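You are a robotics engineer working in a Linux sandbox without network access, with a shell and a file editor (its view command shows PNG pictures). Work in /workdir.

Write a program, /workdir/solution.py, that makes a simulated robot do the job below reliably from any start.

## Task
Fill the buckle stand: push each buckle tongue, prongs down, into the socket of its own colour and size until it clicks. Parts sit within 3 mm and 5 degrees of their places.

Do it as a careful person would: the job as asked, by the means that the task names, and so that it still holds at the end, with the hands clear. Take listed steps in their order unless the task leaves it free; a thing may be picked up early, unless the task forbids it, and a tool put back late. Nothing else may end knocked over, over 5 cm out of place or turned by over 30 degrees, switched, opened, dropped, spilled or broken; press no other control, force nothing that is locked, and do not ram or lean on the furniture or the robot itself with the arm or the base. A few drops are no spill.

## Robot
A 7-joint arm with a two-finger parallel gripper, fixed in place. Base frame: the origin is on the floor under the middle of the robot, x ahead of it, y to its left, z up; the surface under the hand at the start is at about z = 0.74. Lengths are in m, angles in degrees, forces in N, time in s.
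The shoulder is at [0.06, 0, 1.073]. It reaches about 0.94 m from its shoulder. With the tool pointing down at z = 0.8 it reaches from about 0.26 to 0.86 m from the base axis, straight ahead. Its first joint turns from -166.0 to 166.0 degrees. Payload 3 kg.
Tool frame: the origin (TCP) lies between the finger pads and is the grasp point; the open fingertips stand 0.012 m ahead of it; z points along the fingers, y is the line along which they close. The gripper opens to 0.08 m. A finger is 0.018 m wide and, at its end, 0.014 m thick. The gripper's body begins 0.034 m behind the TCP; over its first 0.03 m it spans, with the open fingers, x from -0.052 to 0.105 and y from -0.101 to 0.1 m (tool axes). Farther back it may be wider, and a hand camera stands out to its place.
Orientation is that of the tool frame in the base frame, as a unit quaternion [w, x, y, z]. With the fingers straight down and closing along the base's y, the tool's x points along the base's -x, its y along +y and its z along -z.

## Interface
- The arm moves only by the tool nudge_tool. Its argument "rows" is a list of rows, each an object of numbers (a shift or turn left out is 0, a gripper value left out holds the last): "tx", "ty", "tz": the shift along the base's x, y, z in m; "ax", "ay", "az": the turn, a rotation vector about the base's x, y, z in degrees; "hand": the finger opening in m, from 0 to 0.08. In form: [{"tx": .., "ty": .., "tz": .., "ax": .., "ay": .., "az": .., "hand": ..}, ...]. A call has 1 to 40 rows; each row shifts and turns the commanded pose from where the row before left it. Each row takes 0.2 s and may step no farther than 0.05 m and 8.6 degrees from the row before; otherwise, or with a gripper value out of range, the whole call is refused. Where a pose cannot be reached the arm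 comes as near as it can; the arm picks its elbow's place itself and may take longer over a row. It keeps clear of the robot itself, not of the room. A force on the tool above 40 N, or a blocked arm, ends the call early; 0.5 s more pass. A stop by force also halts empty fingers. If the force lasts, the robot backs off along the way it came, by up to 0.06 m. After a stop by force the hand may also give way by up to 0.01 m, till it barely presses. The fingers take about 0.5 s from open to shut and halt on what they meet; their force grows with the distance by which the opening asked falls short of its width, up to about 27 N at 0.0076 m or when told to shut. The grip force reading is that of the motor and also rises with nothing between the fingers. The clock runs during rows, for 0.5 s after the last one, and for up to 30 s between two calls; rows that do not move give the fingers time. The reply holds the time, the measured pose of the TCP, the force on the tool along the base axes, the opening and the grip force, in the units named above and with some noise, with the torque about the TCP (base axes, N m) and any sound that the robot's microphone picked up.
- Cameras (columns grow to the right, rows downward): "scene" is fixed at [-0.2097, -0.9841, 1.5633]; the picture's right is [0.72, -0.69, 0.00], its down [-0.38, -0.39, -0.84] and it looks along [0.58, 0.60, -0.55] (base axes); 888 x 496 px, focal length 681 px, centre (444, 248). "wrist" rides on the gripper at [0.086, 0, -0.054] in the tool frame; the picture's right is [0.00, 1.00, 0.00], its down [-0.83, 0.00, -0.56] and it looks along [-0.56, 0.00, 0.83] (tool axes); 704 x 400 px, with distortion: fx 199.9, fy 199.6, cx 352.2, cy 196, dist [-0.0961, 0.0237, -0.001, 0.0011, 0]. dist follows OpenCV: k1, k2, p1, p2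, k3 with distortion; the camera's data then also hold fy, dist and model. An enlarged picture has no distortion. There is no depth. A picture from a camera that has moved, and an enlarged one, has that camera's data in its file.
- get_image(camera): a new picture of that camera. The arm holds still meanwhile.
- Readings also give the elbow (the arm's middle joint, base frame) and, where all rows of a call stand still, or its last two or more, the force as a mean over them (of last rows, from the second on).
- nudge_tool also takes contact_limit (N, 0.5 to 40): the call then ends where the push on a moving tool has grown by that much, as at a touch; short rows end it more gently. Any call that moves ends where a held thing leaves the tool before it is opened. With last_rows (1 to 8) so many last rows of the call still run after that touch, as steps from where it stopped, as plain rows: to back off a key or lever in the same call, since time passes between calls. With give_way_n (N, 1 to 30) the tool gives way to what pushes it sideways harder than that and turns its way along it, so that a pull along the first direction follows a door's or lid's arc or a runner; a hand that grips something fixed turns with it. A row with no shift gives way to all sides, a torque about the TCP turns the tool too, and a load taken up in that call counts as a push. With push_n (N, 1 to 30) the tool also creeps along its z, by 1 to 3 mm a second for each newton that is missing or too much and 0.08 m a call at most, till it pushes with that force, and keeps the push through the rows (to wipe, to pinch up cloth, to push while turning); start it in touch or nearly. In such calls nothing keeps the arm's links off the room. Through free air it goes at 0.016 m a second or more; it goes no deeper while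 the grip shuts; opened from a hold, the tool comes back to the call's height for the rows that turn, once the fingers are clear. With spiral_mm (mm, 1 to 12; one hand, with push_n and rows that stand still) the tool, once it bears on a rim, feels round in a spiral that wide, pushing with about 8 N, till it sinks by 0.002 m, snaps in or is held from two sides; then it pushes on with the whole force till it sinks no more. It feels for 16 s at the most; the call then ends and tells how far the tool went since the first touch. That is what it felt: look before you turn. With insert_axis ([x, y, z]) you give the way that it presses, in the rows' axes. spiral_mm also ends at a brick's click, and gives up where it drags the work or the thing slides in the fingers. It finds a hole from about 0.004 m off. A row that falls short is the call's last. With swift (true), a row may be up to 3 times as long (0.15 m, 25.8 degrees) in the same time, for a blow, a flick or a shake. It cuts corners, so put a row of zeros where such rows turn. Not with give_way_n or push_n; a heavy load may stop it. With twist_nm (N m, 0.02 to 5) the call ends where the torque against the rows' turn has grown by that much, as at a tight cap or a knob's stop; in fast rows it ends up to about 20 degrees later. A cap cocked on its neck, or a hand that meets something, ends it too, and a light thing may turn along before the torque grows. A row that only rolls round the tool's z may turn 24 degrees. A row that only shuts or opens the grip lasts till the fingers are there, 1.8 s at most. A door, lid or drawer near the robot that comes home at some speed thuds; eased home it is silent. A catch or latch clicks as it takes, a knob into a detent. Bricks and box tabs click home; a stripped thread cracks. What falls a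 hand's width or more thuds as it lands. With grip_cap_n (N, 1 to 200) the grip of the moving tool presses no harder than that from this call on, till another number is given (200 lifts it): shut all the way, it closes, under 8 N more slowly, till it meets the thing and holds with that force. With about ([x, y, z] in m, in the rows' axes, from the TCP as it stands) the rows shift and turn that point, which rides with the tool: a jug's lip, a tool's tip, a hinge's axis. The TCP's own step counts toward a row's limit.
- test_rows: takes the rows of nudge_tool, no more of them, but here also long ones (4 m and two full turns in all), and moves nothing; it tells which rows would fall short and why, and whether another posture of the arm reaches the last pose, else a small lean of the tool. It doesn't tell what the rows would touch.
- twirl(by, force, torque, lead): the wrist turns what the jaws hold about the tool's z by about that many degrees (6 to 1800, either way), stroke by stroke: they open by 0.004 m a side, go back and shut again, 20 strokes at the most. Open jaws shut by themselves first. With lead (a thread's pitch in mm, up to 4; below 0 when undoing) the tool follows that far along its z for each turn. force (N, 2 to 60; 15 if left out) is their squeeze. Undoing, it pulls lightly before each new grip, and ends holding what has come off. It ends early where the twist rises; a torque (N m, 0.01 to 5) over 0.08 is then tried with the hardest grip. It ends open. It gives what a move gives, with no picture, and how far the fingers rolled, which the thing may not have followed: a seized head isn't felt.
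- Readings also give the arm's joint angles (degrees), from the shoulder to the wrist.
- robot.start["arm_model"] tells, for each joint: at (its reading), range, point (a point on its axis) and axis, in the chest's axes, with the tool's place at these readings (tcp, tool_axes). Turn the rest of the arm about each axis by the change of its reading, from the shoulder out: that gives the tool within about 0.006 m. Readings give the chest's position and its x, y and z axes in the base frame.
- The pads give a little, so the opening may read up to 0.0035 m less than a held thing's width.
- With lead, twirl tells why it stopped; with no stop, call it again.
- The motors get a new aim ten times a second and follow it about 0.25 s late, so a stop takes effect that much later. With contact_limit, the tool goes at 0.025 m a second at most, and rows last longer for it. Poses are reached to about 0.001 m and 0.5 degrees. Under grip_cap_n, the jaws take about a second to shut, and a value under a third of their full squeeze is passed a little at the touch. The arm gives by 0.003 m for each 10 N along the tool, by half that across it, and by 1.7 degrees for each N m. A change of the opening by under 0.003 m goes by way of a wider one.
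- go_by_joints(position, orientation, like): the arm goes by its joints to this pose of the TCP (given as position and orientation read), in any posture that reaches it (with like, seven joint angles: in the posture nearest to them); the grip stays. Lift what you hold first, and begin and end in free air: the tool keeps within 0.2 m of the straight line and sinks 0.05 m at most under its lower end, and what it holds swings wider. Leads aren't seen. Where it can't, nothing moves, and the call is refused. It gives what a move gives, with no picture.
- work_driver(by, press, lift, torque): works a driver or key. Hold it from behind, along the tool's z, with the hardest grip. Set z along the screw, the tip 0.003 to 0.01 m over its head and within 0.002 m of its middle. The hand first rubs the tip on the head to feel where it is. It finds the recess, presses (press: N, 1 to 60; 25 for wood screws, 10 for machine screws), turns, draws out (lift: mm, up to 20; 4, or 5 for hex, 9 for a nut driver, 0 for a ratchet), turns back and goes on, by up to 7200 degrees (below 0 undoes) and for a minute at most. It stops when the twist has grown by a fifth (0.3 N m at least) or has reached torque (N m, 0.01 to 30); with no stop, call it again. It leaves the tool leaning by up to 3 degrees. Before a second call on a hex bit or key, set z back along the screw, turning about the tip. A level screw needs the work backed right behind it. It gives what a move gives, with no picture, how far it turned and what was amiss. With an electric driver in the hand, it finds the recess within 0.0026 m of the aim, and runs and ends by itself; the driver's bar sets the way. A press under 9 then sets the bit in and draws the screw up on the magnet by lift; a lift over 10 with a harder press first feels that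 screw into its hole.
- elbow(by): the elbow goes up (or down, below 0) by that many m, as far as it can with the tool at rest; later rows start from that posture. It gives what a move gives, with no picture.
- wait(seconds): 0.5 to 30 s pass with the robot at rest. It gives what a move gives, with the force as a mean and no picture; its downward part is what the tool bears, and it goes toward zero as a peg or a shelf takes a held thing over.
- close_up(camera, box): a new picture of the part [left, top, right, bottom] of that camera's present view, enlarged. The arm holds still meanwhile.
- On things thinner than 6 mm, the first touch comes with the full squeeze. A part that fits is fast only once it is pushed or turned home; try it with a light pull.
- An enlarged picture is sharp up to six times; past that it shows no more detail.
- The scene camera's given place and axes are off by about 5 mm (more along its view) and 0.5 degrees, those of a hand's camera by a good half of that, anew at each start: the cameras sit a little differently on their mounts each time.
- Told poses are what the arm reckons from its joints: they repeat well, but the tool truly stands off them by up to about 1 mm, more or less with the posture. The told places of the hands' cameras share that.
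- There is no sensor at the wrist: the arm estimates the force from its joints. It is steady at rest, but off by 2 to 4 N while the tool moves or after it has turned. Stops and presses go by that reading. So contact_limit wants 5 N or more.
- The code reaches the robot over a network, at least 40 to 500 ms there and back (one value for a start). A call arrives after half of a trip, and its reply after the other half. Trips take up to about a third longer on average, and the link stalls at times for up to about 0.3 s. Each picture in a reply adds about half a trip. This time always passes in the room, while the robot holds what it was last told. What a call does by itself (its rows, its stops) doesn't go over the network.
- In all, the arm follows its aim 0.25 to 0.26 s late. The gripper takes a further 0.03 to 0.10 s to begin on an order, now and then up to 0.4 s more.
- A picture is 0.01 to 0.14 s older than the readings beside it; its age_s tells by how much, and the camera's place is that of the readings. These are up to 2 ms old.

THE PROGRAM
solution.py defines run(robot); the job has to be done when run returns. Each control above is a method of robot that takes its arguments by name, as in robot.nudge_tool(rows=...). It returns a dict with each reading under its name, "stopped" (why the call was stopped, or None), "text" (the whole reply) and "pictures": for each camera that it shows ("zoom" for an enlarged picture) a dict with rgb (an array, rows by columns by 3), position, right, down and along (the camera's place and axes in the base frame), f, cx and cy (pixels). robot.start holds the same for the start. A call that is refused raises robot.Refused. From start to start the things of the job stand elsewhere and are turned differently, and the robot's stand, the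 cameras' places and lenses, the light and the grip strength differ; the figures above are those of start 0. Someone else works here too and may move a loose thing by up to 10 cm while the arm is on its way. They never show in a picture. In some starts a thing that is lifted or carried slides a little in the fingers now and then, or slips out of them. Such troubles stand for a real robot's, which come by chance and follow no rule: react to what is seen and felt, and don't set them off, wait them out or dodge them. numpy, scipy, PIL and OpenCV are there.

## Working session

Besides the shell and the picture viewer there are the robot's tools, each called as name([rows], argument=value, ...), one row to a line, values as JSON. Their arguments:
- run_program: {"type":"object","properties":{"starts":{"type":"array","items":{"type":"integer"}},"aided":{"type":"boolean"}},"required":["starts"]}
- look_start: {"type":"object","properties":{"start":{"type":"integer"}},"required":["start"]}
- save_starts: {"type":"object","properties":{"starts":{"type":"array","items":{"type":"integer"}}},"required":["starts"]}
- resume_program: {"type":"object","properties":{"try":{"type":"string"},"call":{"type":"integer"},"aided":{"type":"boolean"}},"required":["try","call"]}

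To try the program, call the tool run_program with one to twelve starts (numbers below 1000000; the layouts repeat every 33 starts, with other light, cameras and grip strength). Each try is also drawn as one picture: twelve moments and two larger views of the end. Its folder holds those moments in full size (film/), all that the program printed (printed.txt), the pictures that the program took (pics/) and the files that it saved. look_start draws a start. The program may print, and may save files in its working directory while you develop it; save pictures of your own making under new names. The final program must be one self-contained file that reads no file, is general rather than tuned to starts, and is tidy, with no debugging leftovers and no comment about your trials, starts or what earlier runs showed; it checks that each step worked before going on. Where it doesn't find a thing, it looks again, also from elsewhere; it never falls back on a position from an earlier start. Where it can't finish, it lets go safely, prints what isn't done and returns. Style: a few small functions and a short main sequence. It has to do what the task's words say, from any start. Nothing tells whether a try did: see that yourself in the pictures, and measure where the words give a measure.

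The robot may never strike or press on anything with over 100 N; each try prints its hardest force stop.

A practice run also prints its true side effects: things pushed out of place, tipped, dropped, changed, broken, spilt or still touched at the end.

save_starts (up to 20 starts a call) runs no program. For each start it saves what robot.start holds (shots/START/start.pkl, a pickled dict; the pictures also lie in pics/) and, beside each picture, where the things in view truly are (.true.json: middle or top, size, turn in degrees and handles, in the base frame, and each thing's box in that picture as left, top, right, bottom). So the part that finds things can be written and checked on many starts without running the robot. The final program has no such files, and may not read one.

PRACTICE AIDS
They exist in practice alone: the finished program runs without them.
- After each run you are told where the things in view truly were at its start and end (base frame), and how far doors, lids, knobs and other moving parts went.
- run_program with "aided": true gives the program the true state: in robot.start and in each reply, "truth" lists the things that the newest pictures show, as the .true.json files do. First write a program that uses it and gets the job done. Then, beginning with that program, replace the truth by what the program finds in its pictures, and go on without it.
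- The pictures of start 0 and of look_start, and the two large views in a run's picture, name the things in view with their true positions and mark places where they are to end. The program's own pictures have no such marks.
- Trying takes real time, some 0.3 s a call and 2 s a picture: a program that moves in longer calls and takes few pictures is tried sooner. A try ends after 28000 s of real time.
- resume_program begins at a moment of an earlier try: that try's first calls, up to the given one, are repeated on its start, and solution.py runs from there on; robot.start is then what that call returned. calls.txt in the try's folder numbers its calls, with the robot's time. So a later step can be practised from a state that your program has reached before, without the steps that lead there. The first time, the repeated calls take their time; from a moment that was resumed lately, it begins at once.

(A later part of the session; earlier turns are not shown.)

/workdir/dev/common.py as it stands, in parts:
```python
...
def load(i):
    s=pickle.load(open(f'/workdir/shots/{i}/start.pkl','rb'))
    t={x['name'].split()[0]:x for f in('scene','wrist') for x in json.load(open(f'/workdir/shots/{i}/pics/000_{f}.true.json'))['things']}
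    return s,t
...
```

```bash
cd /workdir && cat src/b_find.py src/c_arm.py
```

```text
def stand_guess(view):
    """A rough pose of the stand from its row of coloured sockets, or None."""
    coloured, best, best_score = BUCKLES[:4], None, 0.5
    masks = {b.colour: cv2.dilate(view.mask(b.colour), np.ones((3, 3))) for b in BUCKLES}
    marks = [(b.colour, box((-8, 0, 8), (0,), (-20, -12, -4)) + b.mouth) for b in BUCKLES]
    marks.append(('black', box(range(-150, 151, 30), (-30, 30), (20,))))
    spots = [(b, place) for b in coloured for place, area in view.patches(b.colour, TABLE + b.mouth[2] - 0.018)
             if 1e-4 < area < 5e-3]
    for (one, here), (two, there) in itertools.combinations(spots, 2):
        span, way = two.mouth[0] - one.mouth[0], (there - here)[:2]
        if span > 0 and abs(norm(way) - span) < 0.02:
            pose = frame((*(here + there)[:2] / 2, TABLE), UP * np.degrees(np.arctan2(way[1], way[0])))
            pose = pose @ frame((-(one.mouth[0] + two.mouth[0]) / 2, 0, 0))
            score = np.mean([view.sample(masks[colour], pose, points).mean() for colour, points in marks])
            if score > best_score:
                best, best_score = pose, score
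    return best


def leaflet_guess(view, front):
    """The pose of the leaflet's lower edge behind the stand, from its printed tongues, or None."""
    poses = np.array([front @ frame((x * MM, y * MM, 0), UP * turn) for x in range(-160, 161, 4)
                      for y in range(40, 161, 4) for turn in range(-25, 26)])
    matches = []
    for colour, across, up in ICONS:
        places = poses[:, :3] @ (across * MM, up * 0.488 * MM, (2 + up * 0.873) * MM, 1)
        matches.append(view.sample(cv2.GaussianBlur(view.strength(colour), (0, 0), 1.5), np.eye(4), places))
    scores = np.mean(np.sqrt(np.clip(matches, 0, 0.3)), axis=0)
    return poses[scores.argmax()] if scores.max() > 0.25 else None


def resting(buckle, rotation, place):
    """The tongue's pose with this rotation, on the table, its middle over the place."""
    pose = frame((*place[:2], 0)) @ rotation @ frame(-buckle.middle)
    return raised(pose, TABLE - apply(pose, buckle.tongue.corners)[:, 2].min())


def tongue_guess(view, buckle, place):
    """The pose of a tongue that rests near the place, and the share of its outline that is matched."""
    cell, eye, shape = 1.25 * MM, view.pose[:3, 3], buckle.tongue
    grid = place + np.array([(x, y, 0) for y in range(-60, 60) for x in range(-60, 60)]) * cell
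    plan = np.float32(view.sample(view.strength(buckle.colour), np.eye(4), grid).reshape(120, 120))
    guesses = []
    for rest, turn in itertools.product(RESTS, range(0, 360, 10)):
        pose, shadow = resting(buckle, frame(turn=UP * turn) @ rest, place), np.zeros((80, 80), 'f4')
        for _, corners in shape.solids:
            rays = apply(pose, corners) - eye
            cells = (eye + rays * (place[2] - eye[2]) / rays[:, 2:] - place)[:, :2] / cell + 40
            cv2.fillConvexPoly(shadow, cv2.convexHull(np.int32(cells.round())), 1)
        _, likeness, _, (x, y) = cv2.minMaxLoc(cv2.matchTemplate(plan, shadow, cv2.TM_CCOEFF_NORMED))
        guesses.append((likeness, frame(((x - 20) * cell, (y - 20) * cell, 0)) @ pose))
    fits = []
    for likeness, pose in sorted(guesses, key=lambda guess: -guess[0])[:5]:
        upright = np.abs(pose[2, :3])
        pose, score = fit(view, shape, pose, np.r_[4 - 2.5 * upright, 0.3 + 6 * upright], view.pixels(place, 4 * MM))
        fits.append((score + likeness, pose, score))
    return max(fits, key=lambda one: one[0])[1:]


def camera_offset(sightings):
    """How the camera sits off its given pose, and the stand's pose, from (camera, stand) pose pairs."""
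    first = sightings[0][1]
    level = frame((*first[:2, 3], TABLE), UP * np.degrees(np.arctan2(first[1, 0], first[0, 0])))

    def poses(x):
        return frame(x[:3] * 3 * MM, x[3:6] * 0.3), level @ frame((x[6] * MM, x[7] * MM, 0), UP * x[8])

    def errors(x):
        offset, stand = poses(x)
        misses = [inv(stand) @ camera @ offset @ inv(camera) @ seen for camera, seen in sightings]
        return np.concatenate([x[:6]] + [np.r_[miss[:3, 3] / (0.5 * MM), turn_between(np.eye(4), miss) / (0.6, 0.2, 0.2)]
                                         for miss in misses])

    return poses(least_squares(errors, np.zeros(9), loss='soft_l1').x)


# ---------------------------------------------------------------- the arm

FOREARM = np.array([(0, 10, 60), (0, 75, 58), (70, 80, 42), (140, 60, 45), (210, 15, 62), (290, 0, 65)]) * MM


def hand_spheres(gap):
    """Spheres (x, y, z, radius) in tool axes that cover the fingers, the hand and its camera."""
    finger = min(gap, 0.08) / 2 / MM
    spheres = [(93, 0, -64, 20), (55, 0, -80, 12), (0, 0, -130, 46), (0, 0, -180, 55), (0, 0, -220, 52)]
    for side in (-1, 1):
        spheres += [(0, side * (finger + 7), 1, 10), (0, side * (finger + 17), -22, 12), (-45, side * 11, -53, 9),
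                    (0, side * 76, -112, 27), (0, side * 89, -47, 13)]
        spheres += [(0, side * min(y, 102 - r), z, r) for y in (12, 36, 58, 79) for z, r in ((-56, 23), (-82, 27))]
    return np.array(spheres) * MM


class Kinematics:
    """Forward and inverse kinematics from the robot's own arm model, for rows of joint angles in degrees."""

    def __init__(self, start):
        model, chest = start['arm_model'], pose_from(start['chest position'], start['chest axes'])
        self.at, (self.low, self.high) = np.array(model['at']), np.transpose(model['range']) + [[6], [-6]]
        self.low[2:4], self.high[2], self.high[5] = (-80, 36), 80, 130  # elbow up and bent, hand off the forearm
        self.points, self.axes = apply(chest, model['point']), np.array(model['axis']) @ chest[:3, :3].T
        self.axes /= norm(self.axes, axis=1)[:, None]
        self.tool = chest @ pose_from(model['tcp'], model['tool_axes'])

    def forward(self, joints):
        """The tool's poses, and a point and the axis of each joint."""
        vectors = (self.axes * (joints - self.at)[..., None]).reshape(-1, 3)
        links = np.tile(np.eye(4), (len(joints), 7, 1, 1))
        links[..., :3, :3] = Rotation.from_rotvec(vectors, degrees=True).as_matrix().reshape(-1, 7, 3, 3)
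        links[..., :3, 3:] = (np.eye(3) - links[..., :3, :3]) @ self.points[..., None]
        for index in range(1, 7):
            links[:, index] = links[:, index - 1] @ links[:, index]
        points, axes = ((links[..., :3, :3] @ v[..., None])[..., 0] for v in (self.points, self.axes))
        return links[:, 6] @ self.tool, points + links[..., :3, 3], axes

    def spheres(self, joints, hand):
        """For each posture, spheres (x, y, z, radius) that cover the hand and the forearm."""
        return np.array([np.vstack([placed(pose, hand), [*points[3], 0.11],
                                    np.c_[points[5] + FOREARM[:, :2] @ [-axes[4], axes[5]], FOREARM[:, 2]]])
                         for pose, points, axes in zip(*self.forward(joints))])

    def strain(self, joints):
        """For each joint, a measure that grows toward its limits."""
        return np.exp((joints - self.high) / 15) + np.exp((self.low - joints) / 15)

    def solve(self, goals, joints, stiffness=0.3, easing=0):
        """Postures near the given ones for these poses, and which are reached.  Stiffness 0: their places only."""
        for count in range(easing + 15):
            poses, points, axes = self.forward(joints)
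            turns = Rotation.from_matrix(goals[..., :3, :3] @ poses[:, :3, :3].mT).as_rotvec()
            error = np.c_[goals[..., :3, 3] - poses[:, :3, 3], stiffness * turns][..., None]
            slopes = np.dstack([np.cross(axes, poses[:, None, :3, 3] - points), stiffness * axes]).mT
            ease = (self.strain(joints - 1) - self.strain(joints + 1))[..., None] * 2 * (count < easing)
            for _ in range(2):
                damped = slopes @ slopes.mT + 3e-4 * np.eye(6)
                step = np.degrees(ease + slopes.mT @ np.linalg.solve(damped, error - slopes @ ease))[..., 0]
                slopes = slopes * ~(((joints <= self.low) & (step < 0)) | ((joints >= self.high) & (step > 0)))[:, None]
            step *= 20 / np.abs(step).max(1, keepdims=True).clip(20)
            joints = (joints + step).clip(self.low, self.high)
        return joints, norm(error[..., 0], axis=1) < MM

    def postures(self, *goals):
        """The different postures at the last of these poses from which the arm can pass through them all."""
        heading = np.degrees(np.arctan2(*(goals[0][:3, 3] - self.points[0])[1::-1]))
        joints = np.array([(heading, 45, 0, 95, forearm, 20, roll) for forearm in (0, 70, -70, 135, -135)
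                           for roll in (70, 0, -90, -170)])
        joints, good = self.solve(goals[0], joints, easing=35)
        for goal in goals[1:]:
            before = joints
            joints, reached = self.solve(goal, joints)
            good &= reached & (np.abs(joints - before).max(1) < 35)
        found = []
        for posture in sorted(joints[good], key=lambda posture: self.strain(posture).sum()):
            if all(np.abs(posture - other).max() > 25 for other in found):
                found.append(posture)
        return found
```

```bash
cd /workdir && cat src/d_plan.py dev/exp.py dev/common.py dev/showfits.py dev/plantest.py dev/pt.sh
```

```text
# ---------------------------------------------------------------- planning

class Room:
    """Where things are, and how far the arm is from them."""

    def __init__(self, stand, leaflet):
        self.stand, self.leaflet, self.loose, self.filled, self.seen_table = stand, leaflet, {}, [], []

    def fixtures(self):
        return [(self.leaflet, LEAFLET), (self.stand, BASE)] + [(self.stand, b.column(b in self.filled)) for b in BUCKLES]

    def clearance(self, skip=None, sunk=0):
        """A function that gives the least distance of spheres from the table, the wall and all things but one."""
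        solids = self.fixtures() + [(self.leaflet, WALL), (frame(UP * (TABLE - sunk)), TABLE_TOP)]
        solids += [(pose, b.tongue.corners) for b, pose in self.loose.items() if b is not skip]
        around = np.array([d for d in itertools.product((-1, 0, 1), repeat=3) if any(d)] + [(0, -263, 147)])
        normals = np.array([around / norm(around, axis=1)[:, None] @ pose[:3, :3].T for pose, _ in solids])
        extents = np.array([(apply(*solid) @ n.T).max(0) for solid, n in zip(solids, normals)])
        return lambda spheres: ((np.tensordot(spheres[..., :3], normals, (-1, -1)) - extents).max(-1).min(-1)
                                - spheres[..., 3]).min(-1)

    def exposure(self, places):
        """How far places lie beyond the known table top, or too near the stand or leaflet to put a thing down."""
        outlines = [apply(*solid) for solid in self.fixtures()[:2]]
        beyond = [(np.c_[places[:, :2], np.ones(len(places))] @ ConvexHull(outline[:, :2]).equations.T).max(1)
                  for outline in outlines + [np.vstack(outlines + self.seen_table)]]
        return np.max([0.05 - beyond[0], 0.05 - beyond[1], beyond[2] - 0.01], axis=0).clip(0)

    def seat(self, buckle, held):
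        """The tongue's pose in its socket, turned so that the hand that holds it is on the robot's side."""
        seat = self.stand @ frame(buckle.mouth)
        outward = (seat @ inv(held))[:2, 2] @ self.leaflet[:2, 1] > 0
        return seat if outward else seat @ frame(turn=UP * 180)


def suits_socket(held):
    """Whether a tongue with this pose in the hand can be put in with the hand leaning and its camera below."""
    lean = np.degrees(np.arctan2(-held[2, 2], -held[0, 2]))
    return abs(held[1, 0]) > 0.99 and 27 < lean < 58


def grasp(buckle, pose, skew, lean, shift=0):
    """The tool pose that grips a resting tongue, and the opening to come with.

    With no skew the fingers close on the sides of its body.  A positive lean lifts the camera.
    With a shift one finger comes down farther off, and the other draws the tongue toward it.
    """
    across = pose[:3, 0] if abs(pose[2, 0]) < 0.7 else pose[:3, 1]
    centre = apply(pose, UP * buckle.body / 2 if abs(np.cos(np.radians(skew))) > 0.8 else buckle.middle)
    tool = frame(centre, UP * (skew + np.degrees(np.arctan2(across[1], across[0])) + 90)) @ frame(turn=(180, 0, 0))
    points = apply(inv(tool) @ pose, buckle.tongue.points)
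    between = points[np.abs(points[:, 0]) < 0.013, 1]
    tool = tool @ frame((0, (between.max() + between.min()) / 2 + shift, 0), (0, lean, 0)) @ frame(UP * -0.008)
    lowest = apply(tool, box((-9, 9), (0,), (12,)))[:, 2].min()
    return raised(tool, max(0, TABLE + 1.5 * MM - lowest)), np.ptp(between) + 2 * abs(shift) + PLAY


def descent(tool, opening):
    """The hand's spheres as it comes straight down to a tool pose."""
    return np.vstack([placed(raised(tool, up), hand_spheres(opening)) for up in (0, LIFT / 2, LIFT)])


def approaches(model, clearance, tool, opening):
    """The postures above a tool pose from which the hand can come straight down to it."""
    if opening > 0.088 or clearance(descent(tool, opening)) < 0.002:
        return []
    return [joints for joints in model.postures(tool, raised(tool, LIFT))
            if clearance(model.spheres(model.solve(tool, joints[None])[0], hand_spheres(opening))) >= 0.002]


def socket_approaches(model, room, buckle, held):
    """The postures before the socket from which the held tongue can be put in."""
    if not suits_socket(held):
        return []
    tool = room.seat(buckle, held) @ inv(held)
    hover = raised(tool, buckle.prong + 0.015)
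    ways = (model.postures(tool, hover, frame(tool[:3, 2] * (-back, -back, 0)) @ hover) for back in (0.09, 0.04, 0))
    return next(filter(None, ways), [])


def plan_lay_down(model, room, buckle, held, opening):
    """A tool pose, and the postures above it, that lays the held tongue where it can be gripped for its socket."""
    clearance, roomy = room.clearance(buckle), room.clearance(buckle, sunk=0.1)
    spots = apply(room.leaflet, box(range(-420, 421, 30), range(-280, -99, 20), (0,)))
    spots = [spot for spot in spots[room.exposure(spots) == 0]
             if all(norm(spot - apply(pose, b.middle)) > 0.085 for b, pose in room.loose.items() if b is not buckle)]
    here, heading = room.loose[buckle][:3, 3], turn_between(np.eye(4), room.leaflet)[2]
    spots.sort(key=lambda spot: 0.3 * norm(spot - here) + abs(norm(spot[:2]) - 0.62))
    for spot, turn in itertools.product(spots[:60], (0, 30, -30, 60, -60, 90, -90)):
        flat = resting(buckle, frame(turn=UP * (heading + turn)) @ RESTS[0], spot)
        tool = min((flat @ frame(turn=UP * flip) @ inv(held) for flip in (0, 180)), key=lambda tool: tool[2, 2])
        ways = [(tool, opening), grasp(buckle, flat, 0, 45), grasp(buckle, flat, 0, 50)]
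        if all(roomy(descent(*way)) > 0.018 for way in ways) and all(approaches(model, clearance, *way) for way in ways):
            return tool, approaches(model, clearance, tool, opening)
    return None


def plan_pick(model, room, buckle):
    """The tool pose, opening and postures to pick the tongue up: for its socket, or else to lay it down better."""
    pose, clearance, roomy = room.loose[buckle], room.clearance(buckle), room.clearance(buckle, sunk=0.1)
    ways = []
    for skew, side, lean, shift in itertools.product(SKEWS, (0, 180), LEANS, (0, 0.008, -0.008)):
        tool, opening = grasp(buckle, pose, skew + side, lean, shift)
        cost = (SKEWS.index(skew) + 0.1 * LEANS.index(lean) + 4 * bool(shift)
                + 1000 * max(0, 0.013 - roomy(descent(tool, opening))))
        ways.append((cost - 6 * suits_socket(inv(tool) @ pose), tool, opening))
    for _, tool, opening in sorted(ways, key=lambda way: way[0]):
        postures, held = approaches(model, clearance, tool, opening), inv(tool) @ pose
        if postures and (socket_approaches(model, room, buckle, held) if suits_socket(held)
                         else plan_lay_down(model, room, buckle, held, opening)):
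            return tool, opening, postures
    raise Trouble('the hand cannot get at the tongue')


def route(model, room, start, goals, hand, carried=None):
    """The postures on the best clear way from the start to one of the goals.  It is low and over open table."""
    clearance, ways = room.clearance(skip=carried), []
    for goal, up, back in itertools.product(goals, (0, 0.04, 0.08, 0.14, 0.22), (0, 0.05, 0.1, 0.16)):
        ends = model.forward(np.array([start, goal]))[0]
        count = 2 + int(max(np.abs(goal - start).max() / 40, norm((ends[1] - ends[0])[:3, 3]) / 0.15))
        stops = frame(UP * up - room.leaflet[:3, 1] * back) @ np.linspace(*ends, count)
        cost = up + 0.3 * back + np.abs(goal - start).sum() / 1500 + 0.3 * model.strain(goal).sum()
        ways.append((cost + (10 * room.exposure(stops[:, :3, 3]).mean() if carried else 0), goal, stops))
    for _, goal, stops in sorted(ways, key=lambda way: way[0]):
        stops[:, :3, :3] = np.eye(3)
        path = np.vstack([start, model.solve(stops, np.linspace(start, goal, len(stops)), stiffness=0)[0], goal])
        path = path[np.r_[True, np.abs(np.diff(path, axis=0)).max(1) > 0.5]]
        samples = np.vstack([start] + [np.linspace(a, b, 7)[1:] for a, b in zip(path, path[1:])])
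        gaps, gone = clearance(model.spheres(samples, hand)), np.arange(len(samples)) * MM - 2 * MM
        if (gaps >= np.minimum(0.02, np.minimum(gaps[0] + gone, gaps[-1] + gone[::-1]))).all():
            return path[1:]
    raise Trouble('there is no clear way')



exec(open('/workdir/dev/base.py').read().split('class B')[0].replace('def pose','def pose0')) if False else None
import pickle
np.set_printoptions(precision=4,suppress=True,linewidth=200)
class B:
    def __init__(s,robot):
        s.robot=robot; s.r=robot.start; s.shots=[]; s.kin=Kinematics(robot.start)
        s.cam=inv(s.pose())@View(robot.start['pictures']['wrist']).pose
    def pose(s):
        q=s.r['orientation']; T=frame(s.r['position']); T[:3,:3]=Rotation.from_quat([*q[1:],q[0]]).as_matrix(); return T
    def show(s,tag,T=None):
        P=s.pose(); r=s.r
        print(tag,'t',r['clock'],'p',P[:3,3],'' if T is None else f"err {((P-T)[:3,3]*1000).round(1)} {turn_between(T,P).round(2)}",'F',r['contact_force'],'gap',r['finger_gap'],r['grip_force'],r['joint angles'],r['stopped'],[l for l in r['text'].split('\n') if l.split(':')[0] not in('clock','position','orientation','contact_force','torque','finger_gap','grip_force','joint angles','elbow','chest position','chest axes') and 'joints allow' not in l])
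    def move(s,T,step=0.04,**kw):
        P=s.pose(); d=(T-P)[:3,3]; w=turn_between(P,T)
        n=int(max(1,np.ceil(max(norm(d)/step,norm(w)/8))))
        row=dict(zip(['tx','ty','tz','ax','ay','az'],map(float,np.r_[d,w]/n)))
        s.r=s.robot.nudge_tool(rows=[row]*n,**kw); s.show('move',T)
    def rows(s,rows,**kw):
        s.r=s.robot.nudge_tool(rows=rows,**kw); s.show('rows '+str(rows[0]))
    def joints(s,like):
        T=s.kin.forward(like)[0]; q=Rotation.from_matrix(T[:3,:3]).as_quat()
        s.r=s.robot.go_by_joints(position=[float(x) for x in T[:3,3]],orientation=[q[3],q[0],q[1],q[2]],like=[float(x) for x in like])
        s.show('joints '+str(like.round(1)),T)
    def travel(s,q1,n=None):
        q0=np.array(s.r['joint angles']); T0,T1=s.kin.forward(q0)[0],s.kin.forward(q1)[0]
        n=n or int(np.ceil(np.abs(q1-q0).max()/40))
        for t in np.arange(1,n+1)/n:
            s.joints(s.kin.solve(T0+(T1-T0)*t*np.c_[np.zeros((4,3)),np.ones(4)],q0+(q1-q0)*t,stiffness=0))
    def zoom(s,pts,tag):
        w=s.robot.start['pictures']['wrist']
        K=np.array([[w['f'],0,w['cx']],[0,w['fy'],w['cy']],[0,0,1]])
        px=cv2.projectPoints(apply(inv(s.pose()@s.cam),pts),np.zeros(3),np.zeros(3),K,w['dist'])[0][:,0]
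        lo=np.maximum(px.min(0)-12,0);hi=np.minimum(px.max(0)+12,[704,400])
        z=s.robot.close_up(camera='wrist',box=[*map(float,lo),*map(float,hi)])
        pic=z['pictures']['zoom']; s.shots.append(dict(tag=tag,pic=pic,T=s.pose(),truth=z.get('truth'),gap=s.r['finger_gap'],fits=[]))
        return View(pic)
    def fit(s,view,shape,pose,free,reach,name):
        P,sc=fit(view,shape,pose,free,reach); s.shots[-1]['fits'].append((name,P,sc)); pickle.dump(s.shots,open('shots.pkl','wb'))
        D=inv(pose)@P; print('fit',name,'score %.2f'%sc,'moved',(D[:3,3]*1000).round(2),turn_between(np.eye(4),D).round(2)); return P
    def scene(s,p,half):
        cam=s.robot.start['pictures']['scene']; c=np.array(p)-cam['position']
        px=cam['cx']+cam['f']*(c@cam['right'])/(c@cam['along']); py=cam['cy']+cam['f']*(c@cam['down'])/(c@cam['along'])
        h=half*cam['f']/(c@cam['along'])
        z=s.robot.close_up(camera='scene',box=[max(0,px-h),max(0,py-h),min(888,px+h),min(496,py+h)]); s.shots.append(dict(tag='scene',pic=z['pictures']['zoom'],fits=[],truth=z.get('truth'))); pickle.dump(s.shots,open('shots.pkl','wb'))
def lying(b,t):
    a=np.radians(t['yaw']+90);u=np.array([np.cos(a),np.sin(a),0]); T=frame(np.array(t['centre'])-u*(b.prong-b.body)/2); T[2,3]=TABLE+b.thick/2
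    T[:3,:3]=np.c_[np.cross(UP,-u),UP,-u]; return T
def grasp(b,al):
    s,c=np.sin(np.radians(al)),np.cos(np.radians(al)); z=np.array([0,-c,-s]);x=np.array([0,s,-c])
    G=frame([0,0.012*c+0.009*s+0.0015-b.thick/2,0.012*s+0.009*c+0.002]); G[:3,:3]=np.c_[x,np.cross(z,x),z]; return G
def run(robot):
    B_=B(robot); r=B_; T={t['name'].split()[0]:t for t in robot.start['truth']}
    S=frame([*T['buckle']['centre'][:2],TABLE],[0,0,T['buckle']['yaw']]); flip=frame(turn=[0,0,180 if S[:3,1]@S[:3,3]>0 else 0])
    filled=[]
    for b in [BUCKLES[4],BUCKLES[0]]:
        L=lying(b,T[b.colour]); G=grasp(b,45); pre=raised(L@G,0.05)
        q=min([q for q in r.kin.postures(pre)],key=lambda q:abs(q[2])+0.2*abs(q[4]-120))
        r.travel(r.kin.solve(raised(pre,0.08),q)); r.move(pre)
        v=r.zoom(apply(L,b.tongue.corners),'pre'); L=r.fit(v,b.tongue,L,[5,3,5,.3,5,.3],20,b.colour); L[2,3]=TABLE+b.thick/2
        r.rows([dict(hand=b.width+0.02)])
        r.move(raised(L@G,0.02)); r.move(L@G,step=0.005,contact_limit=8)
        r.rows([dict(hand=0)])
        H=inv(r.pose())@L
        v=r.zoom(apply(L,b.tongue.corners),'gripped'); H=inv(r.pose())@r.fit(v,b.tongue,L,[5,5,5,5,3,3],20,b.colour)
        r.move(raised(r.pose(),0.10))
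        v=r.zoom(apply(r.pose()@H,b.tongue.corners),'lifted'); H=inv(r.pose())@r.fit(v,b.tongue,r.pose()@H,[5,5,5,5,3,3],12,b.colour)
        seat=S@frame(b.mouth)@flip
        hover=raised(seat,b.prong+0.012)@inv(H)
        q=min(r.kin.postures(hover),key=lambda q:np.abs(q-r.r['joint angles']).sum())
        print("postures",np.round(r.kin.postures(hover))); r.travel(r.kin.solve(frame(seat[:3,1]*0.08)@hover,q,stiffness=0)); r.joints(q)
        for k in range(2):
            v=r.zoom(apply(r.pose()@H,b.tongue.corners),'hover'); H=inv(r.pose())@r.fit(v,b.tongue,r.pose()@H,[5,5,5,5,3,3],12,b.colour)
            v=r.zoom(apply(S,box((-90,90),(-30,30),(20,80))+b.mouth*[1,0,0]),'stand'); S=r.fit(v,stand_shape(filled),S,[5,5,5,.4,.4,2],16,'stand')
            seat=S@frame(b.mouth)@flip
            r.move(raised(seat,b.prong+0.008)@inv(H))
        r.scene(seat[:3,3],0.06)
        r.rows([dict(tz=-0.003)]*4,contact_limit=8)
        for k in range(30):
            r.rows([dict(tz=-0.002)])
            d=(inv(seat)@r.pose()@H)[:3,3]*1000; print('   shoulder',d.round(1),'F',seat[:3,:3].T@r.r['contact_force'])
            if r.r['contact_force'][2]>30 or r.r['stopped'] or d[2]<-2: break
        v=r.zoom(apply(r.pose()@H,b.tongue.corners),'pushed'); r.scene(seat[:3,3],0.06)
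        r.move(raised(r.pose(),0.003)); r.rows([dict(tz=0.001)]*5,contact_limit=8)
        r.rows([dict(hand=b.width+0.008)]); r.move(frame(-r.pose()[:3,2]*0.05)@r.pose()); filled.append(b)
        v=r.zoom(apply(seat,b.tongue.corners),'done'); r.move(frame(seat[:3,1]*0.05+UP*0.05)@r.pose())
import sys,pickle,json,time,glob,os
sys.path.insert(0,'/workdir/dev')
for _f in sorted(glob.glob('/workdir/src/[a-z]_*.py')): exec(compile(open(_f).read(),_f,'exec'))
from mont import mont
np.set_printoptions(precision=3,suppress=True,linewidth=200)
def load(i):
    s=pickle.load(open(f'/workdir/shots/{i}/start.pkl','rb'))
    t={x['name'].split()[0]:x for f in('scene','wrist') for x in json.load(open(f'/workdir/shots/{i}/pics/000_{f}.true.json'))['things']}
    return s,t
def true_stand(t): return frame([*t['buckle']['centre'][:2],TABLE],[0,0,t['buckle']['yaw']])
def true_tongue(b,t):
    a=np.radians(t['yaw']+90);u=np.array([np.cos(a),np.sin(a),0]); T=frame(np.array(t['centre'])-u*(b.prong-b.body)/2); T[2,3]=TABLE+b.thick/2
    T[:3,:3]=np.c_[np.cross(UP,-u),UP,-u]; return T
import sys,pickle; sys.path.insert(0,'/workdir/dev')
exec(open('/workdir/src/a_core.py').read())
from mont import mont
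def drawfit(v,shape,pose,im,sc):
    ids,px,n,off,w=v.edges(shape,pose,2.5)
    for p,o,ww in zip(px*sc-.5,off,w):
        cv2.circle(im,(int(p[0]*8),int(p[1]*8)),8,(0,255,255) if ww>.2 and abs(o)<1 else ((255,0,255) if ww>.2 else (255,255,255)),-1,cv2.LINE_AA,3)
if __name__=='__main__':
    S=pickle.load(open(sys.argv[1],'rb')); ims=[]; sc=float(sys.argv[4]) if len(sys.argv)>4 else 1
    print([(i,s['tag']) for i,s in enumerate(S)])
    for i in eval(sys.argv[2]):
        s=S[i]; v=View(s['pic']); im=cv2.resize(s['pic']['rgb'][...,::-1],None,fx=sc,fy=sc,interpolation=cv2.INTER_CUBIC)
        for name,P,score in s['fits']:
            drawfit(v,stand_shape() if name=='stand' else [b for b in BUCKLES if b.colour==name][0].tongue,P,im,sc)
        cv2.putText(im,f"{i} {s['tag']} f{s['pic']['f']:.0f}",(5,20),0,0.6,(0,255,255),2); ims.append(im[:int(400*sc),:int(704*sc)] if s['tag']!='scene' else cv2.resize(im,(int(704*sc),int(400*sc))))
    mont(ims,int(sys.argv[3]),'/workdir/dev/t.png')
exec(open('/workdir/dev/common.py').read())
res=pickle.load(open('dev/leaflets.pkl','rb'))
def desc(path,k,q):
    P=k.forward(path)[0][:,:3,3]; return f"n{len(path)} h{P[:,2].max()-TABLE:.2f} dq{np.abs(path[-1]-q).max():.0f}"
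for i in eval(sys.argv[1]):
    s,t=load(i); k=Kinematics(s); room=Room(true_stand(t),res[i]); q=np.array(s['joint angles'])
    for b in BUCKLES: room.loose[b]=true_tongue(b,t[b.colour]); room.seen_table.append(apply(room.loose[b],b.tongue.corners))
    for b in BUCKLES:
        out=[];t0=time.time()
        try:
            for rep in range(3):
                tool,op,post=plan_pick(k,room,b); held=inv(tool)@room.loose[b]
                path=route(k,room,q,post,hand_spheres(.08)); out.append(f"pick sk{np.degrees(np.arccos(min(1,abs(held[1,0])))):.0f} op{op*1000:.0f} cl{room.clearance(b,.1)(descent(tool,op))*1000:.0f} {np.degrees(np.arcsin(tool[2,0])):.0f} {desc(path,k,q)} q{path[-1].round()}"); q=path[-1]
                hand=np.vstack([hand_spheres(op),[*apply(held,b.middle),0.035]])
                post=socket_approaches(k,room,b,held)
                if post: break
                lay=plan_lay_down(k,room,b,held,op)
                path=route(k,room,q,lay[1],hand,b); out.append(f"LAY {norm((lay[0]-tool)[:3,3]):.2f} {desc(path,k,q)}"); q=path[-1]; room.loose[b]=lay[0]@held
            path=route(k,room,q,post,hand,b); out.append(f"ins({len(post)}) {desc(path,k,q)} q{path[-1].round()}"); q=path[-1]
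        except Trouble as e: out.append('FAIL '+str(e))
        del room.loose[b]; room.filled.append(b)
        print(i,b.colour,'%.1fs'%(time.time()-t0),' | '.join(out),flush=True)
cd /workdir; export OMP_NUM_THREADS=1 OPENBLAS_NUM_THREADS=1
(python dev/plantest.py "range(0,33,2)" > /tmp/p0.txt 2>&1 &  python dev/plantest.py "range(1,33,2)" > /tmp/p1.txt 2>&1; wait); sort -n -s /tmp/p0.txt /tmp/p1.txt | sed 's/\.[] ]/ /g;s/  */ /g' > /tmp/p.txt; grep -c LAY /tmp/p.txt; grep -c FAIL /tmp/p.txt; grep -E "FAIL|Error|line" /tmp/p.txt
```

View /workdir/start0/pics/000_scene.png

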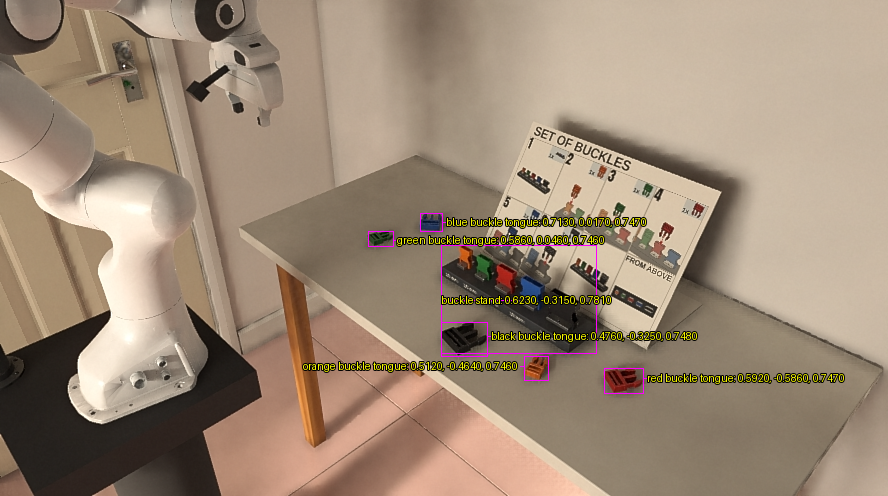

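```bash
cd /workdir && cut -c1-330 runs/008_start1/printed.txt | head -90; ls runs/008_start1 runs/008_start1/film; python - <<'E'
import pickle
s=pickle.load(open('shots/1/start.pkl','rb'))
print(s.keys()); print(s['text']); print({k:(v if k!='rgb' else v.shape) for k,v in s['pictures']['wrist'].items()})
print({k:(v if k!='rgb' else v.shape) for k,v in s['pictures']['scene'].items()})
S=pickle.load(open('runs/008_start1/shots.pkl','rb'))
print({k:(v if k!='rgb' else v.shape) for k,v in S[0]['pic'].items()})
E
```

```text
joints [ 39.8   0.7  -0.7 131.8  29.5  50.3  53.6] t 1.6 p [0.4248 0.3629 0.988 ] err [-0.3  0.1  0.1] [-0.06  0.14 -0.12] F [-2.1, -1.2, 1.1] gap 0.0801 0.1 [47.0, 0.8, -7.9, 131.7, 29.6, 50.4, 53.7] None []
joints [ 25.9   6.2   0.9 135.6  59.6  41.2  51. ] t 3.3 p [0.4985 0.29   0.9375] err [ 0.1 -0.2  0.4] [ 0.17 -0.1   0.17] F [-0.1, -1.7, 2.0] gap 0.0801 0.0 [26.7, 6.2, 0.1, 135.6, 59.9, 41.4, 50.7] None []
joints [ 14.4  15.4   4.9 132.6  90.6  31.6  48.5] t 5.3 p [0.5719 0.2177 0.8861] err [ 0.2 -0.  -0.2] [ 0.06 -0.18 -0.06] F [-1.0, -2.1, 0.1] gap 0.0801 0.0 [16.1, 15.4, 3.1, 132.6, 91.2, 32.0, 48.1] None []
move t 6.6 p [0.5718 0.2176 0.8071] err [-0.  -0.2  0.8] [-0.11  0.08  0.22] F [-1.0, -2.6, 0.3] gap 0.0801 0.0 [13.5, 27.1, 5.5, 127.9, 100.4, 31.6, 35.3] None []
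fit black score 0.75 moved [ 0.87 -3.64 -0.83] [-0.02  0.26  0.03]
rows {'hand': 0.078} t 8.3 p [0.5716 0.2178 0.8065]  F [-0.6, -2.2, 2.3] gap 0.0801 0.0 [13.5, 27.2, 5.5, 127.9, 100.4, 31.5, 35.5] None ['mean force: [-0.37, -2.09, 2.29]']
move t 9.4 p [0.5733 0.2181 0.7765] err [ 0.3 -0.1  0.1] [-0.05  0.12 -0.13] F [-0.8, -1.1, 2.8] gap 0.0801 0.0 [13.4, 32.0, 5.5, 125.3, 103.4, 31.8, 31.3] None []
move t 11.3 p [0.5725 0.2182 0.757 ] err [-0.5 -0.   0.6] [-0.07  0.16 -0.19] F [0.0, 0.0, -0.9] gap 0.0801 0.0 [13.3, 34.9, 5.4, 123.8, 105.3, 32.1, 28.7] None []
rows {'hand': 0} t 13.1 p [0.5727 0.2183 0.7572]  F [-0.5, -1.4, 2.2] gap 0.0575 32.9 [13.3, 35.0, 5.4, 123.7, 105.3, 32.1, 28.3] None ['mean force: [-0.7, -0.67, 1.48]']
fit black score 0.73 moved [-0.09 -3.46 -0.14] [ 0.07 -0.19  0.08]
move t 15.2 p [0.5716 0.2185 0.8556] err [-1.1  0.2 -1.6] [-0.15  0.21 -0.01] F [0.7, -0.2, -0.7] gap 0.0575 32.8 [13.3, 19.9, 6.1, 130.9, 94.1, 31.2, 43.4] None []
fit black score 0.91 moved [ 0.45  1.01 -0.22] [-0.18  0.15 -0.28]
postures [[  51.   35.  -14.  120.  -16.  -20.   20.]
 [  22.   39.   32.  114.   50.  -25.  -57.]
 [  55.   37.   -8.   97.  140.   -3. -131.]
 [  67.   41.  -38.  114.  -50.  -25.   62.]
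 [  73.   39.  -27.  103.  122.    5. -103.]
 [  15.   37.   22.  103. -122.    5.  107.]]
joints [ 29.4  18.8   2.9 131.6  56.7  14.5  35.7] t 17.7 p [0.5532 0.2815 0.8672] err [ 0.3 -0.  -0.1] [ 0.11 -0.2  -0.24] F [0.7, 0.3, -1.2] gap 0.0575 33.0 [27.4, 18.9, 5.1, 131.8, 55.9, 13.7, 36.3] None []
joints [ 42.8  20.   -3.4 136.1  19.1  -3.5  28.1] t 19.7 p [0.5337 0.344  0.8786] err [-0.2 -0.2 -0.2] [-0.04 -0.22  0.07] F [1.1, 1.5, -2.5] gap 0.0575 32.9 [42.7, 20.1, -3.4, 136.3, 18.1, -3.9, 28.8] None []
joints [ 51.7  25.  -14.  135.7 -17.8 -21.5  20.4] t 21.5 p [0.5152 0.4068 0.8902] err [ 0.3 -0.2  0. ] [ 0.   -0.21  0.2 ] F [-0.7, 4.9, -2.2] gap 0.0575 33.5 [49.3, 24.7, -10.7, 136.0, -13.7, -21.4, 15.9] None []
joints [ 51.2  34.8 -13.5 120.4 -16.3 -20.4  20.4] t 23.0 p [0.5757 0.4584 0.8903] err [-0.3  0.1  0.1] [-0.14  0.08  0.18] F [0.5, 2.9, -2.7] gap 0.0575 33.0 [52.7, 35.1, -16.0, 120.0, -20.5, -20.4, 24.9] None []
fit black score 0.93 moved [-2.1   0.16 -1.53] [-0.17  0.47 -0.36]
fit stand score 0.74 moved [-3.62 -1.31 -2.28] [-0.26  0.34 -0.68]
move t 25.4 p [0.5794 0.459  0.8849] err [ 0.7 -0.2  0.2] [ 0.13 -0.08 -0.09] F [0.3, 3.8, -0.9] gap 0.0575 32.7 [52.8, 36.3, -16.1, 119.2, -19.7, -21.1, 25.1] None []
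fit black score 0.92 moved [ 0.39  0.03 -0.  ] [ 0.2  -0.15  0.22]
fit stand score 0.68 moved [-0.18  0.21  0.4 ] [ 0.    0.13 -0.1 ]
move t 27.8 p [0.5792 0.4586 0.8845] err [ 0.3 -0.5 -0.3] [-0.03 -0.06 -0.16] F [0.8, 4.9, -3.2] gap 0.0575 32.6 [54.5, 36.5, -17.6, 119.4, -18.3, -21.2, 24.8] None []
rows {'tz': -0.003} t 30.0 p [0.5788 0.4592 0.8726]  F [-2.9, 1.4, -0.4] gap 0.0575 33.4 [54.4, 38.3, -17.5, 118.8, -17.9, -22.4, 24.7] None []
rows {'tz': -0.002} t 31.1 p [0.5787 0.4592 0.8707]  F [-2.0, 2.4, -0.6] gap 0.0575 32.6 [54.4, 38.5, -17.5, 118.7, -17.8, -22.6, 24.7] None []
   shoulder [-0.1 -0.1 32.3] F [ 3.1287  0.0346 -0.5747]
rows {'tz': -0.002} t 32.1 p [0.5784 0.4594 0.8682]  F [-3.4, 1.9, -0.8] gap 0.0575 33.5 [54.5, 38.9, -17.5, 118.6, -17.6, -22.9, 24.6] None []
   shoulder [ 0.3 -0.  29.8] F [ 3.6281  1.4363 -0.7644]
rows {'tz': -0.002} t 33.2 p [0.5786 0.4593 0.8668]  F [-2.4, 1.7, -2.3] gap 0.0575 33.0 [54.5, 39.1, -17.5, 118.5, -17.5, -22.9, 24.6] None []
   shoulder [ 0.1 -0.1 28.4] F [ 2.8529  0.7948 -2.2736]
rows {'tz': -0.002} t 34.3 p [0.5787 0.4594 0.8645]  F [-1.8, 1.7, -0.4] gap 0.0575 33.6 [54.5, 39.5, -17.5, 118.4, -17.4, -23.1, 24.6] None []
   shoulder [ 0.2 -0.2 26.1] F [ 2.4583  0.3214 -0.3788]
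rows {'tz': -0.002} t 35.4 p [0.5787 0.4594 0.8628]  F [-1.3, 0.2, -0.8] gap 0.0575 32.9 [54.5, 39.8, -17.6, 118.3, -17.3, -23.3, 24.6] None []
   shoulder [ 0.2 -0.2 24.4] F [ 0.9833  0.8843 -0.7882]
rows {'tz': -0.002} t 36.4 p [0.5788 0.4594 0.8607]  F [-1.9, 2.1, -0.3] gap 0.0575 32.9 [54.6, 40.1, -17.6, 118.2, -17.2, -23.5, 24.6] None []
   shoulder [ 0.1 -0.3 22.3] F [ 2.8306  0.1455 -0.2766]
rows {'tz': -0.002} t 37.5 p [0.5789 0.4594 0.8587]  F [-2.0, 1.4, -0.4] gap 0.0575 33.3 [54.6, 40.4, -17.6, 118.0, -17.1, -23.7, 24.6] None []
   shoulder [ 0.1 -0.4 20.3] F [ 2.3523  0.666  -0.3781]
rows {'tz': -0.002} t 38.5 p [0.5786 0.4593 0.8565]  F [-2.7, 0.8, -0.6] gap 0.0575 33.2 [54.6, 40.7, -17.6, 117.9, -17.0, -23.8, 24.5] None []
   shoulder [ 0.2 -0.1 18.1] F [ 2.3317  1.5886 -0.5741]
rows {'tz': -0.002} t 39.6 p [0.5789 0.4595 0.8546]  F [-2.2, 2.0, 0.7] gap 0.0575 32.6 [54.6, 41.0, -17.6, 117.8, -16.8, -24.0, 24.5] None []
   shoulder [ 0.2 -0.4 16.2] F [2.9348 0.4366 0.7256]
rows {'tz': -0.002} t 40.6 p [0.5786 0.4594 0.8525]  F [-2.3, 1.9, -1.7] gap 0.0575 32.8 [54.6, 41.3, -17.6, 117.7, -16.7, -24.2, 24.5] None []
   shoulder [ 0.3 -0.1 14.1] F [ 2.9398  0.5881 -1.6738]
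rows {'tz': -0.002} t 41.7 p [0.5789 0.4592 0.8502]  F [-2.1, 1.2, -0.2] gap 0.0575 32.4 [54.7, 41.6, -17.6, 117.5, -16.6, -24.4, 24.5] None []
   shoulder [-0.  -0.2 11.8] F [ 2.259   0.869  -0.1779]
rows {'tz': -0.002} t 42.8 p [0.579  0.4594 0.8491]  F [-3.2, 1.4, 0.0] gap 0.0575 33.1 [54.7, 41.8, -17.6, 117.5, -16.5, -24.5, 24.5] None []
   shoulder [ 0.  -0.4 10.7] F [3.1078 1.5939 0.0322]
rows {'tz': -0.002} t 43.8 p [0.5788 0.4595 0.8466]  F [-2.1, -0.2, -0.4] gap 0.0575 32.8 [54.7, 42.2, -17.6, 117.3, -16.4, -24.7, 24.5] None []
   shoulder [ 0.3 -0.3  8.2] F [ 1.176   1.7552 -0.3827]
rows {'tz': -0.002} t 44.8 p [0.5791 0.4595 0.8447]  F [-1.9, 0.9, -1.0] gap 0.0575 32.9 [54.7, 42.5, -17.6, 117.2, -16.3, -24.8, 24.4] None []
   shoulder [ 0.1 -0.5  6.3] F [ 1.9066  0.9074 -0.9806]
rows {'tz': -0.002} t 45.8 p [0.5789 0.4593 0.8427]  F [-2.4, 1.1, -0.1] gap 0.0575 33.1 [54.7, 42.8, -17.6, 117.1, -16.2, -25.0, 24.4] None []
   shoulder [ 0.1 -0.2  4.3] F [ 2.3704  1.1642 -0.0757]
rows {'tz': -0.002} t 46.8 p [0.579  0.4593 0.8405]  F [-1.7, 0.1, -0.9] gap 0.0575 33.0 [54.7, 43.1, -17.6, 116.9, -16.1, -25.2, 24.4] None []
   shoulder [ 0.  -0.3  2.1] F [ 1.1595  1.2578 -0.8851]
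rows {'tz': -0.002} t 47.9 p [0.5791 0.4595 0.8399]  F [-0.8, 0.6, 2.5] gap 0.0575 32.7 [54.7, 43.3, -17.6, 116.9, -16.0, -25.3, 24.4] None []
   shoulder [ 0.2 -0.5  1.5] F [0.9505 0.2292 2.5088]
rows {'tz': -0.002} t 48.9 p [0.5786 0.4596 0.8388]  F [-0.3, 1.0, 4.7] gap 0.0575 32.8 [54.7, 43.4, -17.5, 116.8, -15.9, -25.5, 24.4] None ['heard: snap']
   shoulder [ 0.6 -0.2  0.4] F [ 0.9266 -0.421   4.7058]
rows {'tz': -0.002} t 50.0 p [0.5786 0.4596 0.8388]  F [-2.7, -0.7, 7.4] gap 0.0575 33.0 [54.6, 43.4, -17.5, 116.8, -16.0, -25.5, 24.4] None []
   shoulder [ 0.6 -0.2  0.4] F [1.1053 2.5011 7.4204]
rows {'tz': -0.002} t 51.1 p [0.5786 0.4596 0.8388]  F [-3.5, -1.6, 10.8] gap 0.0575 32.9 [54.6, 43.4, -17.5, 116.8, -15.9, -25.5, 24.4] None []
   shoulder [ 0.6 -0.2  0.4] F [ 0.8865  3.6746 10.8241]
rows {'tz': -0.002} t 52.2 p [0.5787 0.4596 0.8388]  F [-3.6, -1.5, 14.6] gap 0.0575 33.1 [54.6, 43.5, -17.5, 116.8, -15.8, -25.7, 24.4] None []
   shoulder [ 0.6 -0.3  0.5] F [ 0.9966  3.6718 14.6251]
rows {'tz': -0.002} t 53.2 p [0.5787 0.4596 0.8387]  F [-4.1, -2.1, 17.8] gap 0.0575 33.0 [54.7, 43.6, -17.5, 116.8, -15.7, -25.9, 24.3] None []
   shoulder [ 0.6 -0.4  0.4] F [ 0.8222  4.4241 17.8273]
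rows {'tz': -0.002} t 54.3 p [0.5787 0.4596 0.8387]  F [-4.3, -2.7, 21.5] gap 0.0575 33.1 [54.8, 43.7, -17.7, 116.8, -15.5, -26.1, 24.3] None []
   shoulder [ 0.5 -0.4  0.4] F [ 0.4541  4.9418 21.5268]
rows {'tz': -0.002} t 55.4 p [0.5787 0.4596 0.8386]  F [-5.5, -3.6, 24.6] gap 0.0575 32.8 [54.9, 43.9, -17.8, 116.7, -15.4, -26.4, 24.2] None []
   shoulder [ 0.5 -0.5  0.4] F [ 0.4906  6.4266 24.6339]
rows {'tz': -0.002} t 56.4 p [0.5787 0.4596 0.8385]  F [-6.5, -4.0, 28.3] gap 0.0575 32.8 [55.0, 44.0, -17.9, 116.7, -15.1, -26.8, 24.1] None []
   shoulder [ 0.5 -0.6  0.3] F [ 0.7832  7.4376 28.3409]
rows {'tz': -0.002} t 57.5 p [0.5787 0.4596 0.8384]  F [-4.5, -3.9, 31.6] gap 0.0575 33.2 [55.3, 44.2, -18.1, 116.7, -14.8, -27.2, 24.1] None []
   shoulder [ 0.5 -0.6  0.3] F [-0.4303  5.8101 31.624 ]
move t 59.7 p [0.5788 0.4597 0.8383] err [ 0.1  0.1 -3.1] [0. 0. 0.] F [-2.9, -0.4, 25.7] gap 0.0575 33.0 [55.3, 44.2, -18.1, 116.8, -14.8, -27.2, 24.0] None []
rows {'tz': 0.001} t 61.5 p [0.5788 0.4597 0.8384]  F [-1.7, -0.9, 15.6] gap 0.0575 33.1 [55.2, 44.1, -18.0, 116.8, -14.9, -27.0, 24.0] None []
rows {'hand': 0.066} t 63.1 p [0.5788 0.4597 0.8384]  F [-0.9, 0.0, -1.1] gap 0.0665 0.1 [55.2, 44.0, -18.0, 116.9, -14.8, -27.1, 23.9] None ['mean force: [-0.96, -0.24, -0.58]']
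move t 64.5 p [0.5498 0.4359 0.8628] err [ -1.   -0.7 -10. ] [-0.65  0.92  0.14] F [0.4, 0.0, -3.3] gap 0.0665 0.1 [57.4, 36.6, -19.6, 126.3, -14.6, -27.8, 22.5] None []
move t 66.2 p [0.5116 0.4043 0.9128] err [0.5 0.  0.2] [-0.2  -0.19  0.  ] F [-0.3, 0.3, -1.8] gap 0.0665 0.1 [62.7, 24.2, -23.8, 138.7, -12.4, -27.2, 18.5] None []
Traceback (most recent call last):
runs/008_start1:
calls.txt
film
film.png
pics
printed.txt
shots.pkl
solution.py

runs/008_start1/film:
00_0s.png
01_5s.png
02_11s.png
03_23s.png
04_28s.png
05_33s.png
06_39s.png
07_44s.png
08_49s.png
09_60s.png
10_65s.png
11_66s.png
dict_keys(['stopped', 'text', 'clock', 'position', 'orientation', 'contact_force', 'torque', 'finger_gap', 'grip_force', 'joint angles', 'elbow', 'chest position', 'chest axes', 'pictures', 'arm_model'])
clock: 0.0
position: [0.3517, 0.4351, 1.0388]
orientation: [-0.001, 0.001, 1.0, 0.0]
contact_force: [0.0, 0.0, 0.0]
torque: [0.0, 0.0, 0.0]
finger_gap: 0.0801
grip_force: 0.0
joint angles: [56.0, -2.0, 0.1, 125.9, 0.2, 56.1, 56.1]
elbow: [0.1, 0.0588, 1.3919]
chest position: [-0.0001, -0.0, 1.0727]
chest axes: [[1.0, 0.0, 0.0], [0.0, 1.0, 0.0], [0.0, 0.0, 1.0]]
{'position': array([0.2659, 0.4345, 1.0925]), 'right': array([ 4.e-04,  1.e+00, -2.e-04]), 'down': array([ 8.281e-01, -3.000e-04,  5.607e-01]), 'along': array([ 5.607e-01, -4.000e-04, -8.281e-01]), 'f': 199.9, 'cx': 352.2, 'cy': 196.0, 'fy': 199.6, 'dist': array([-0.0961,  0.0237, -0.001 ,  0.0011,  0.    ]), 'model': 'radial', 'age_s': 0.041, 'rgb': (400, 704, 3)}
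{'position': array([ 0.6568, -0.2746,  1.6137]), 'right': array([0.9866, 0.1634, 0.    ]), 'down': array([ 0.1286, -0.7765, -0.6168]), 'along': array([-0.1008,  0.6086, -0.7871]), 'f': 631.1, 'cx': 444.0, 'cy': 248.0, 'age_s': 0.054, 'rgb': (496, 888, 3)}
{'position': array([0.58  , 0.2383, 0.905 ]), 'right': array([ 0.9345, -0.3558, -0.0013]), 'down': array([-0.35  , -0.9186, -0.184 ]), 'along': array([ 0.0642,  0.1724, -0.9829]), 'f': 692.9, 'cx': 349.3, 'cy': 57.5, 'age_s': 0.048, 'rgb': (397, 704, 3)}
```

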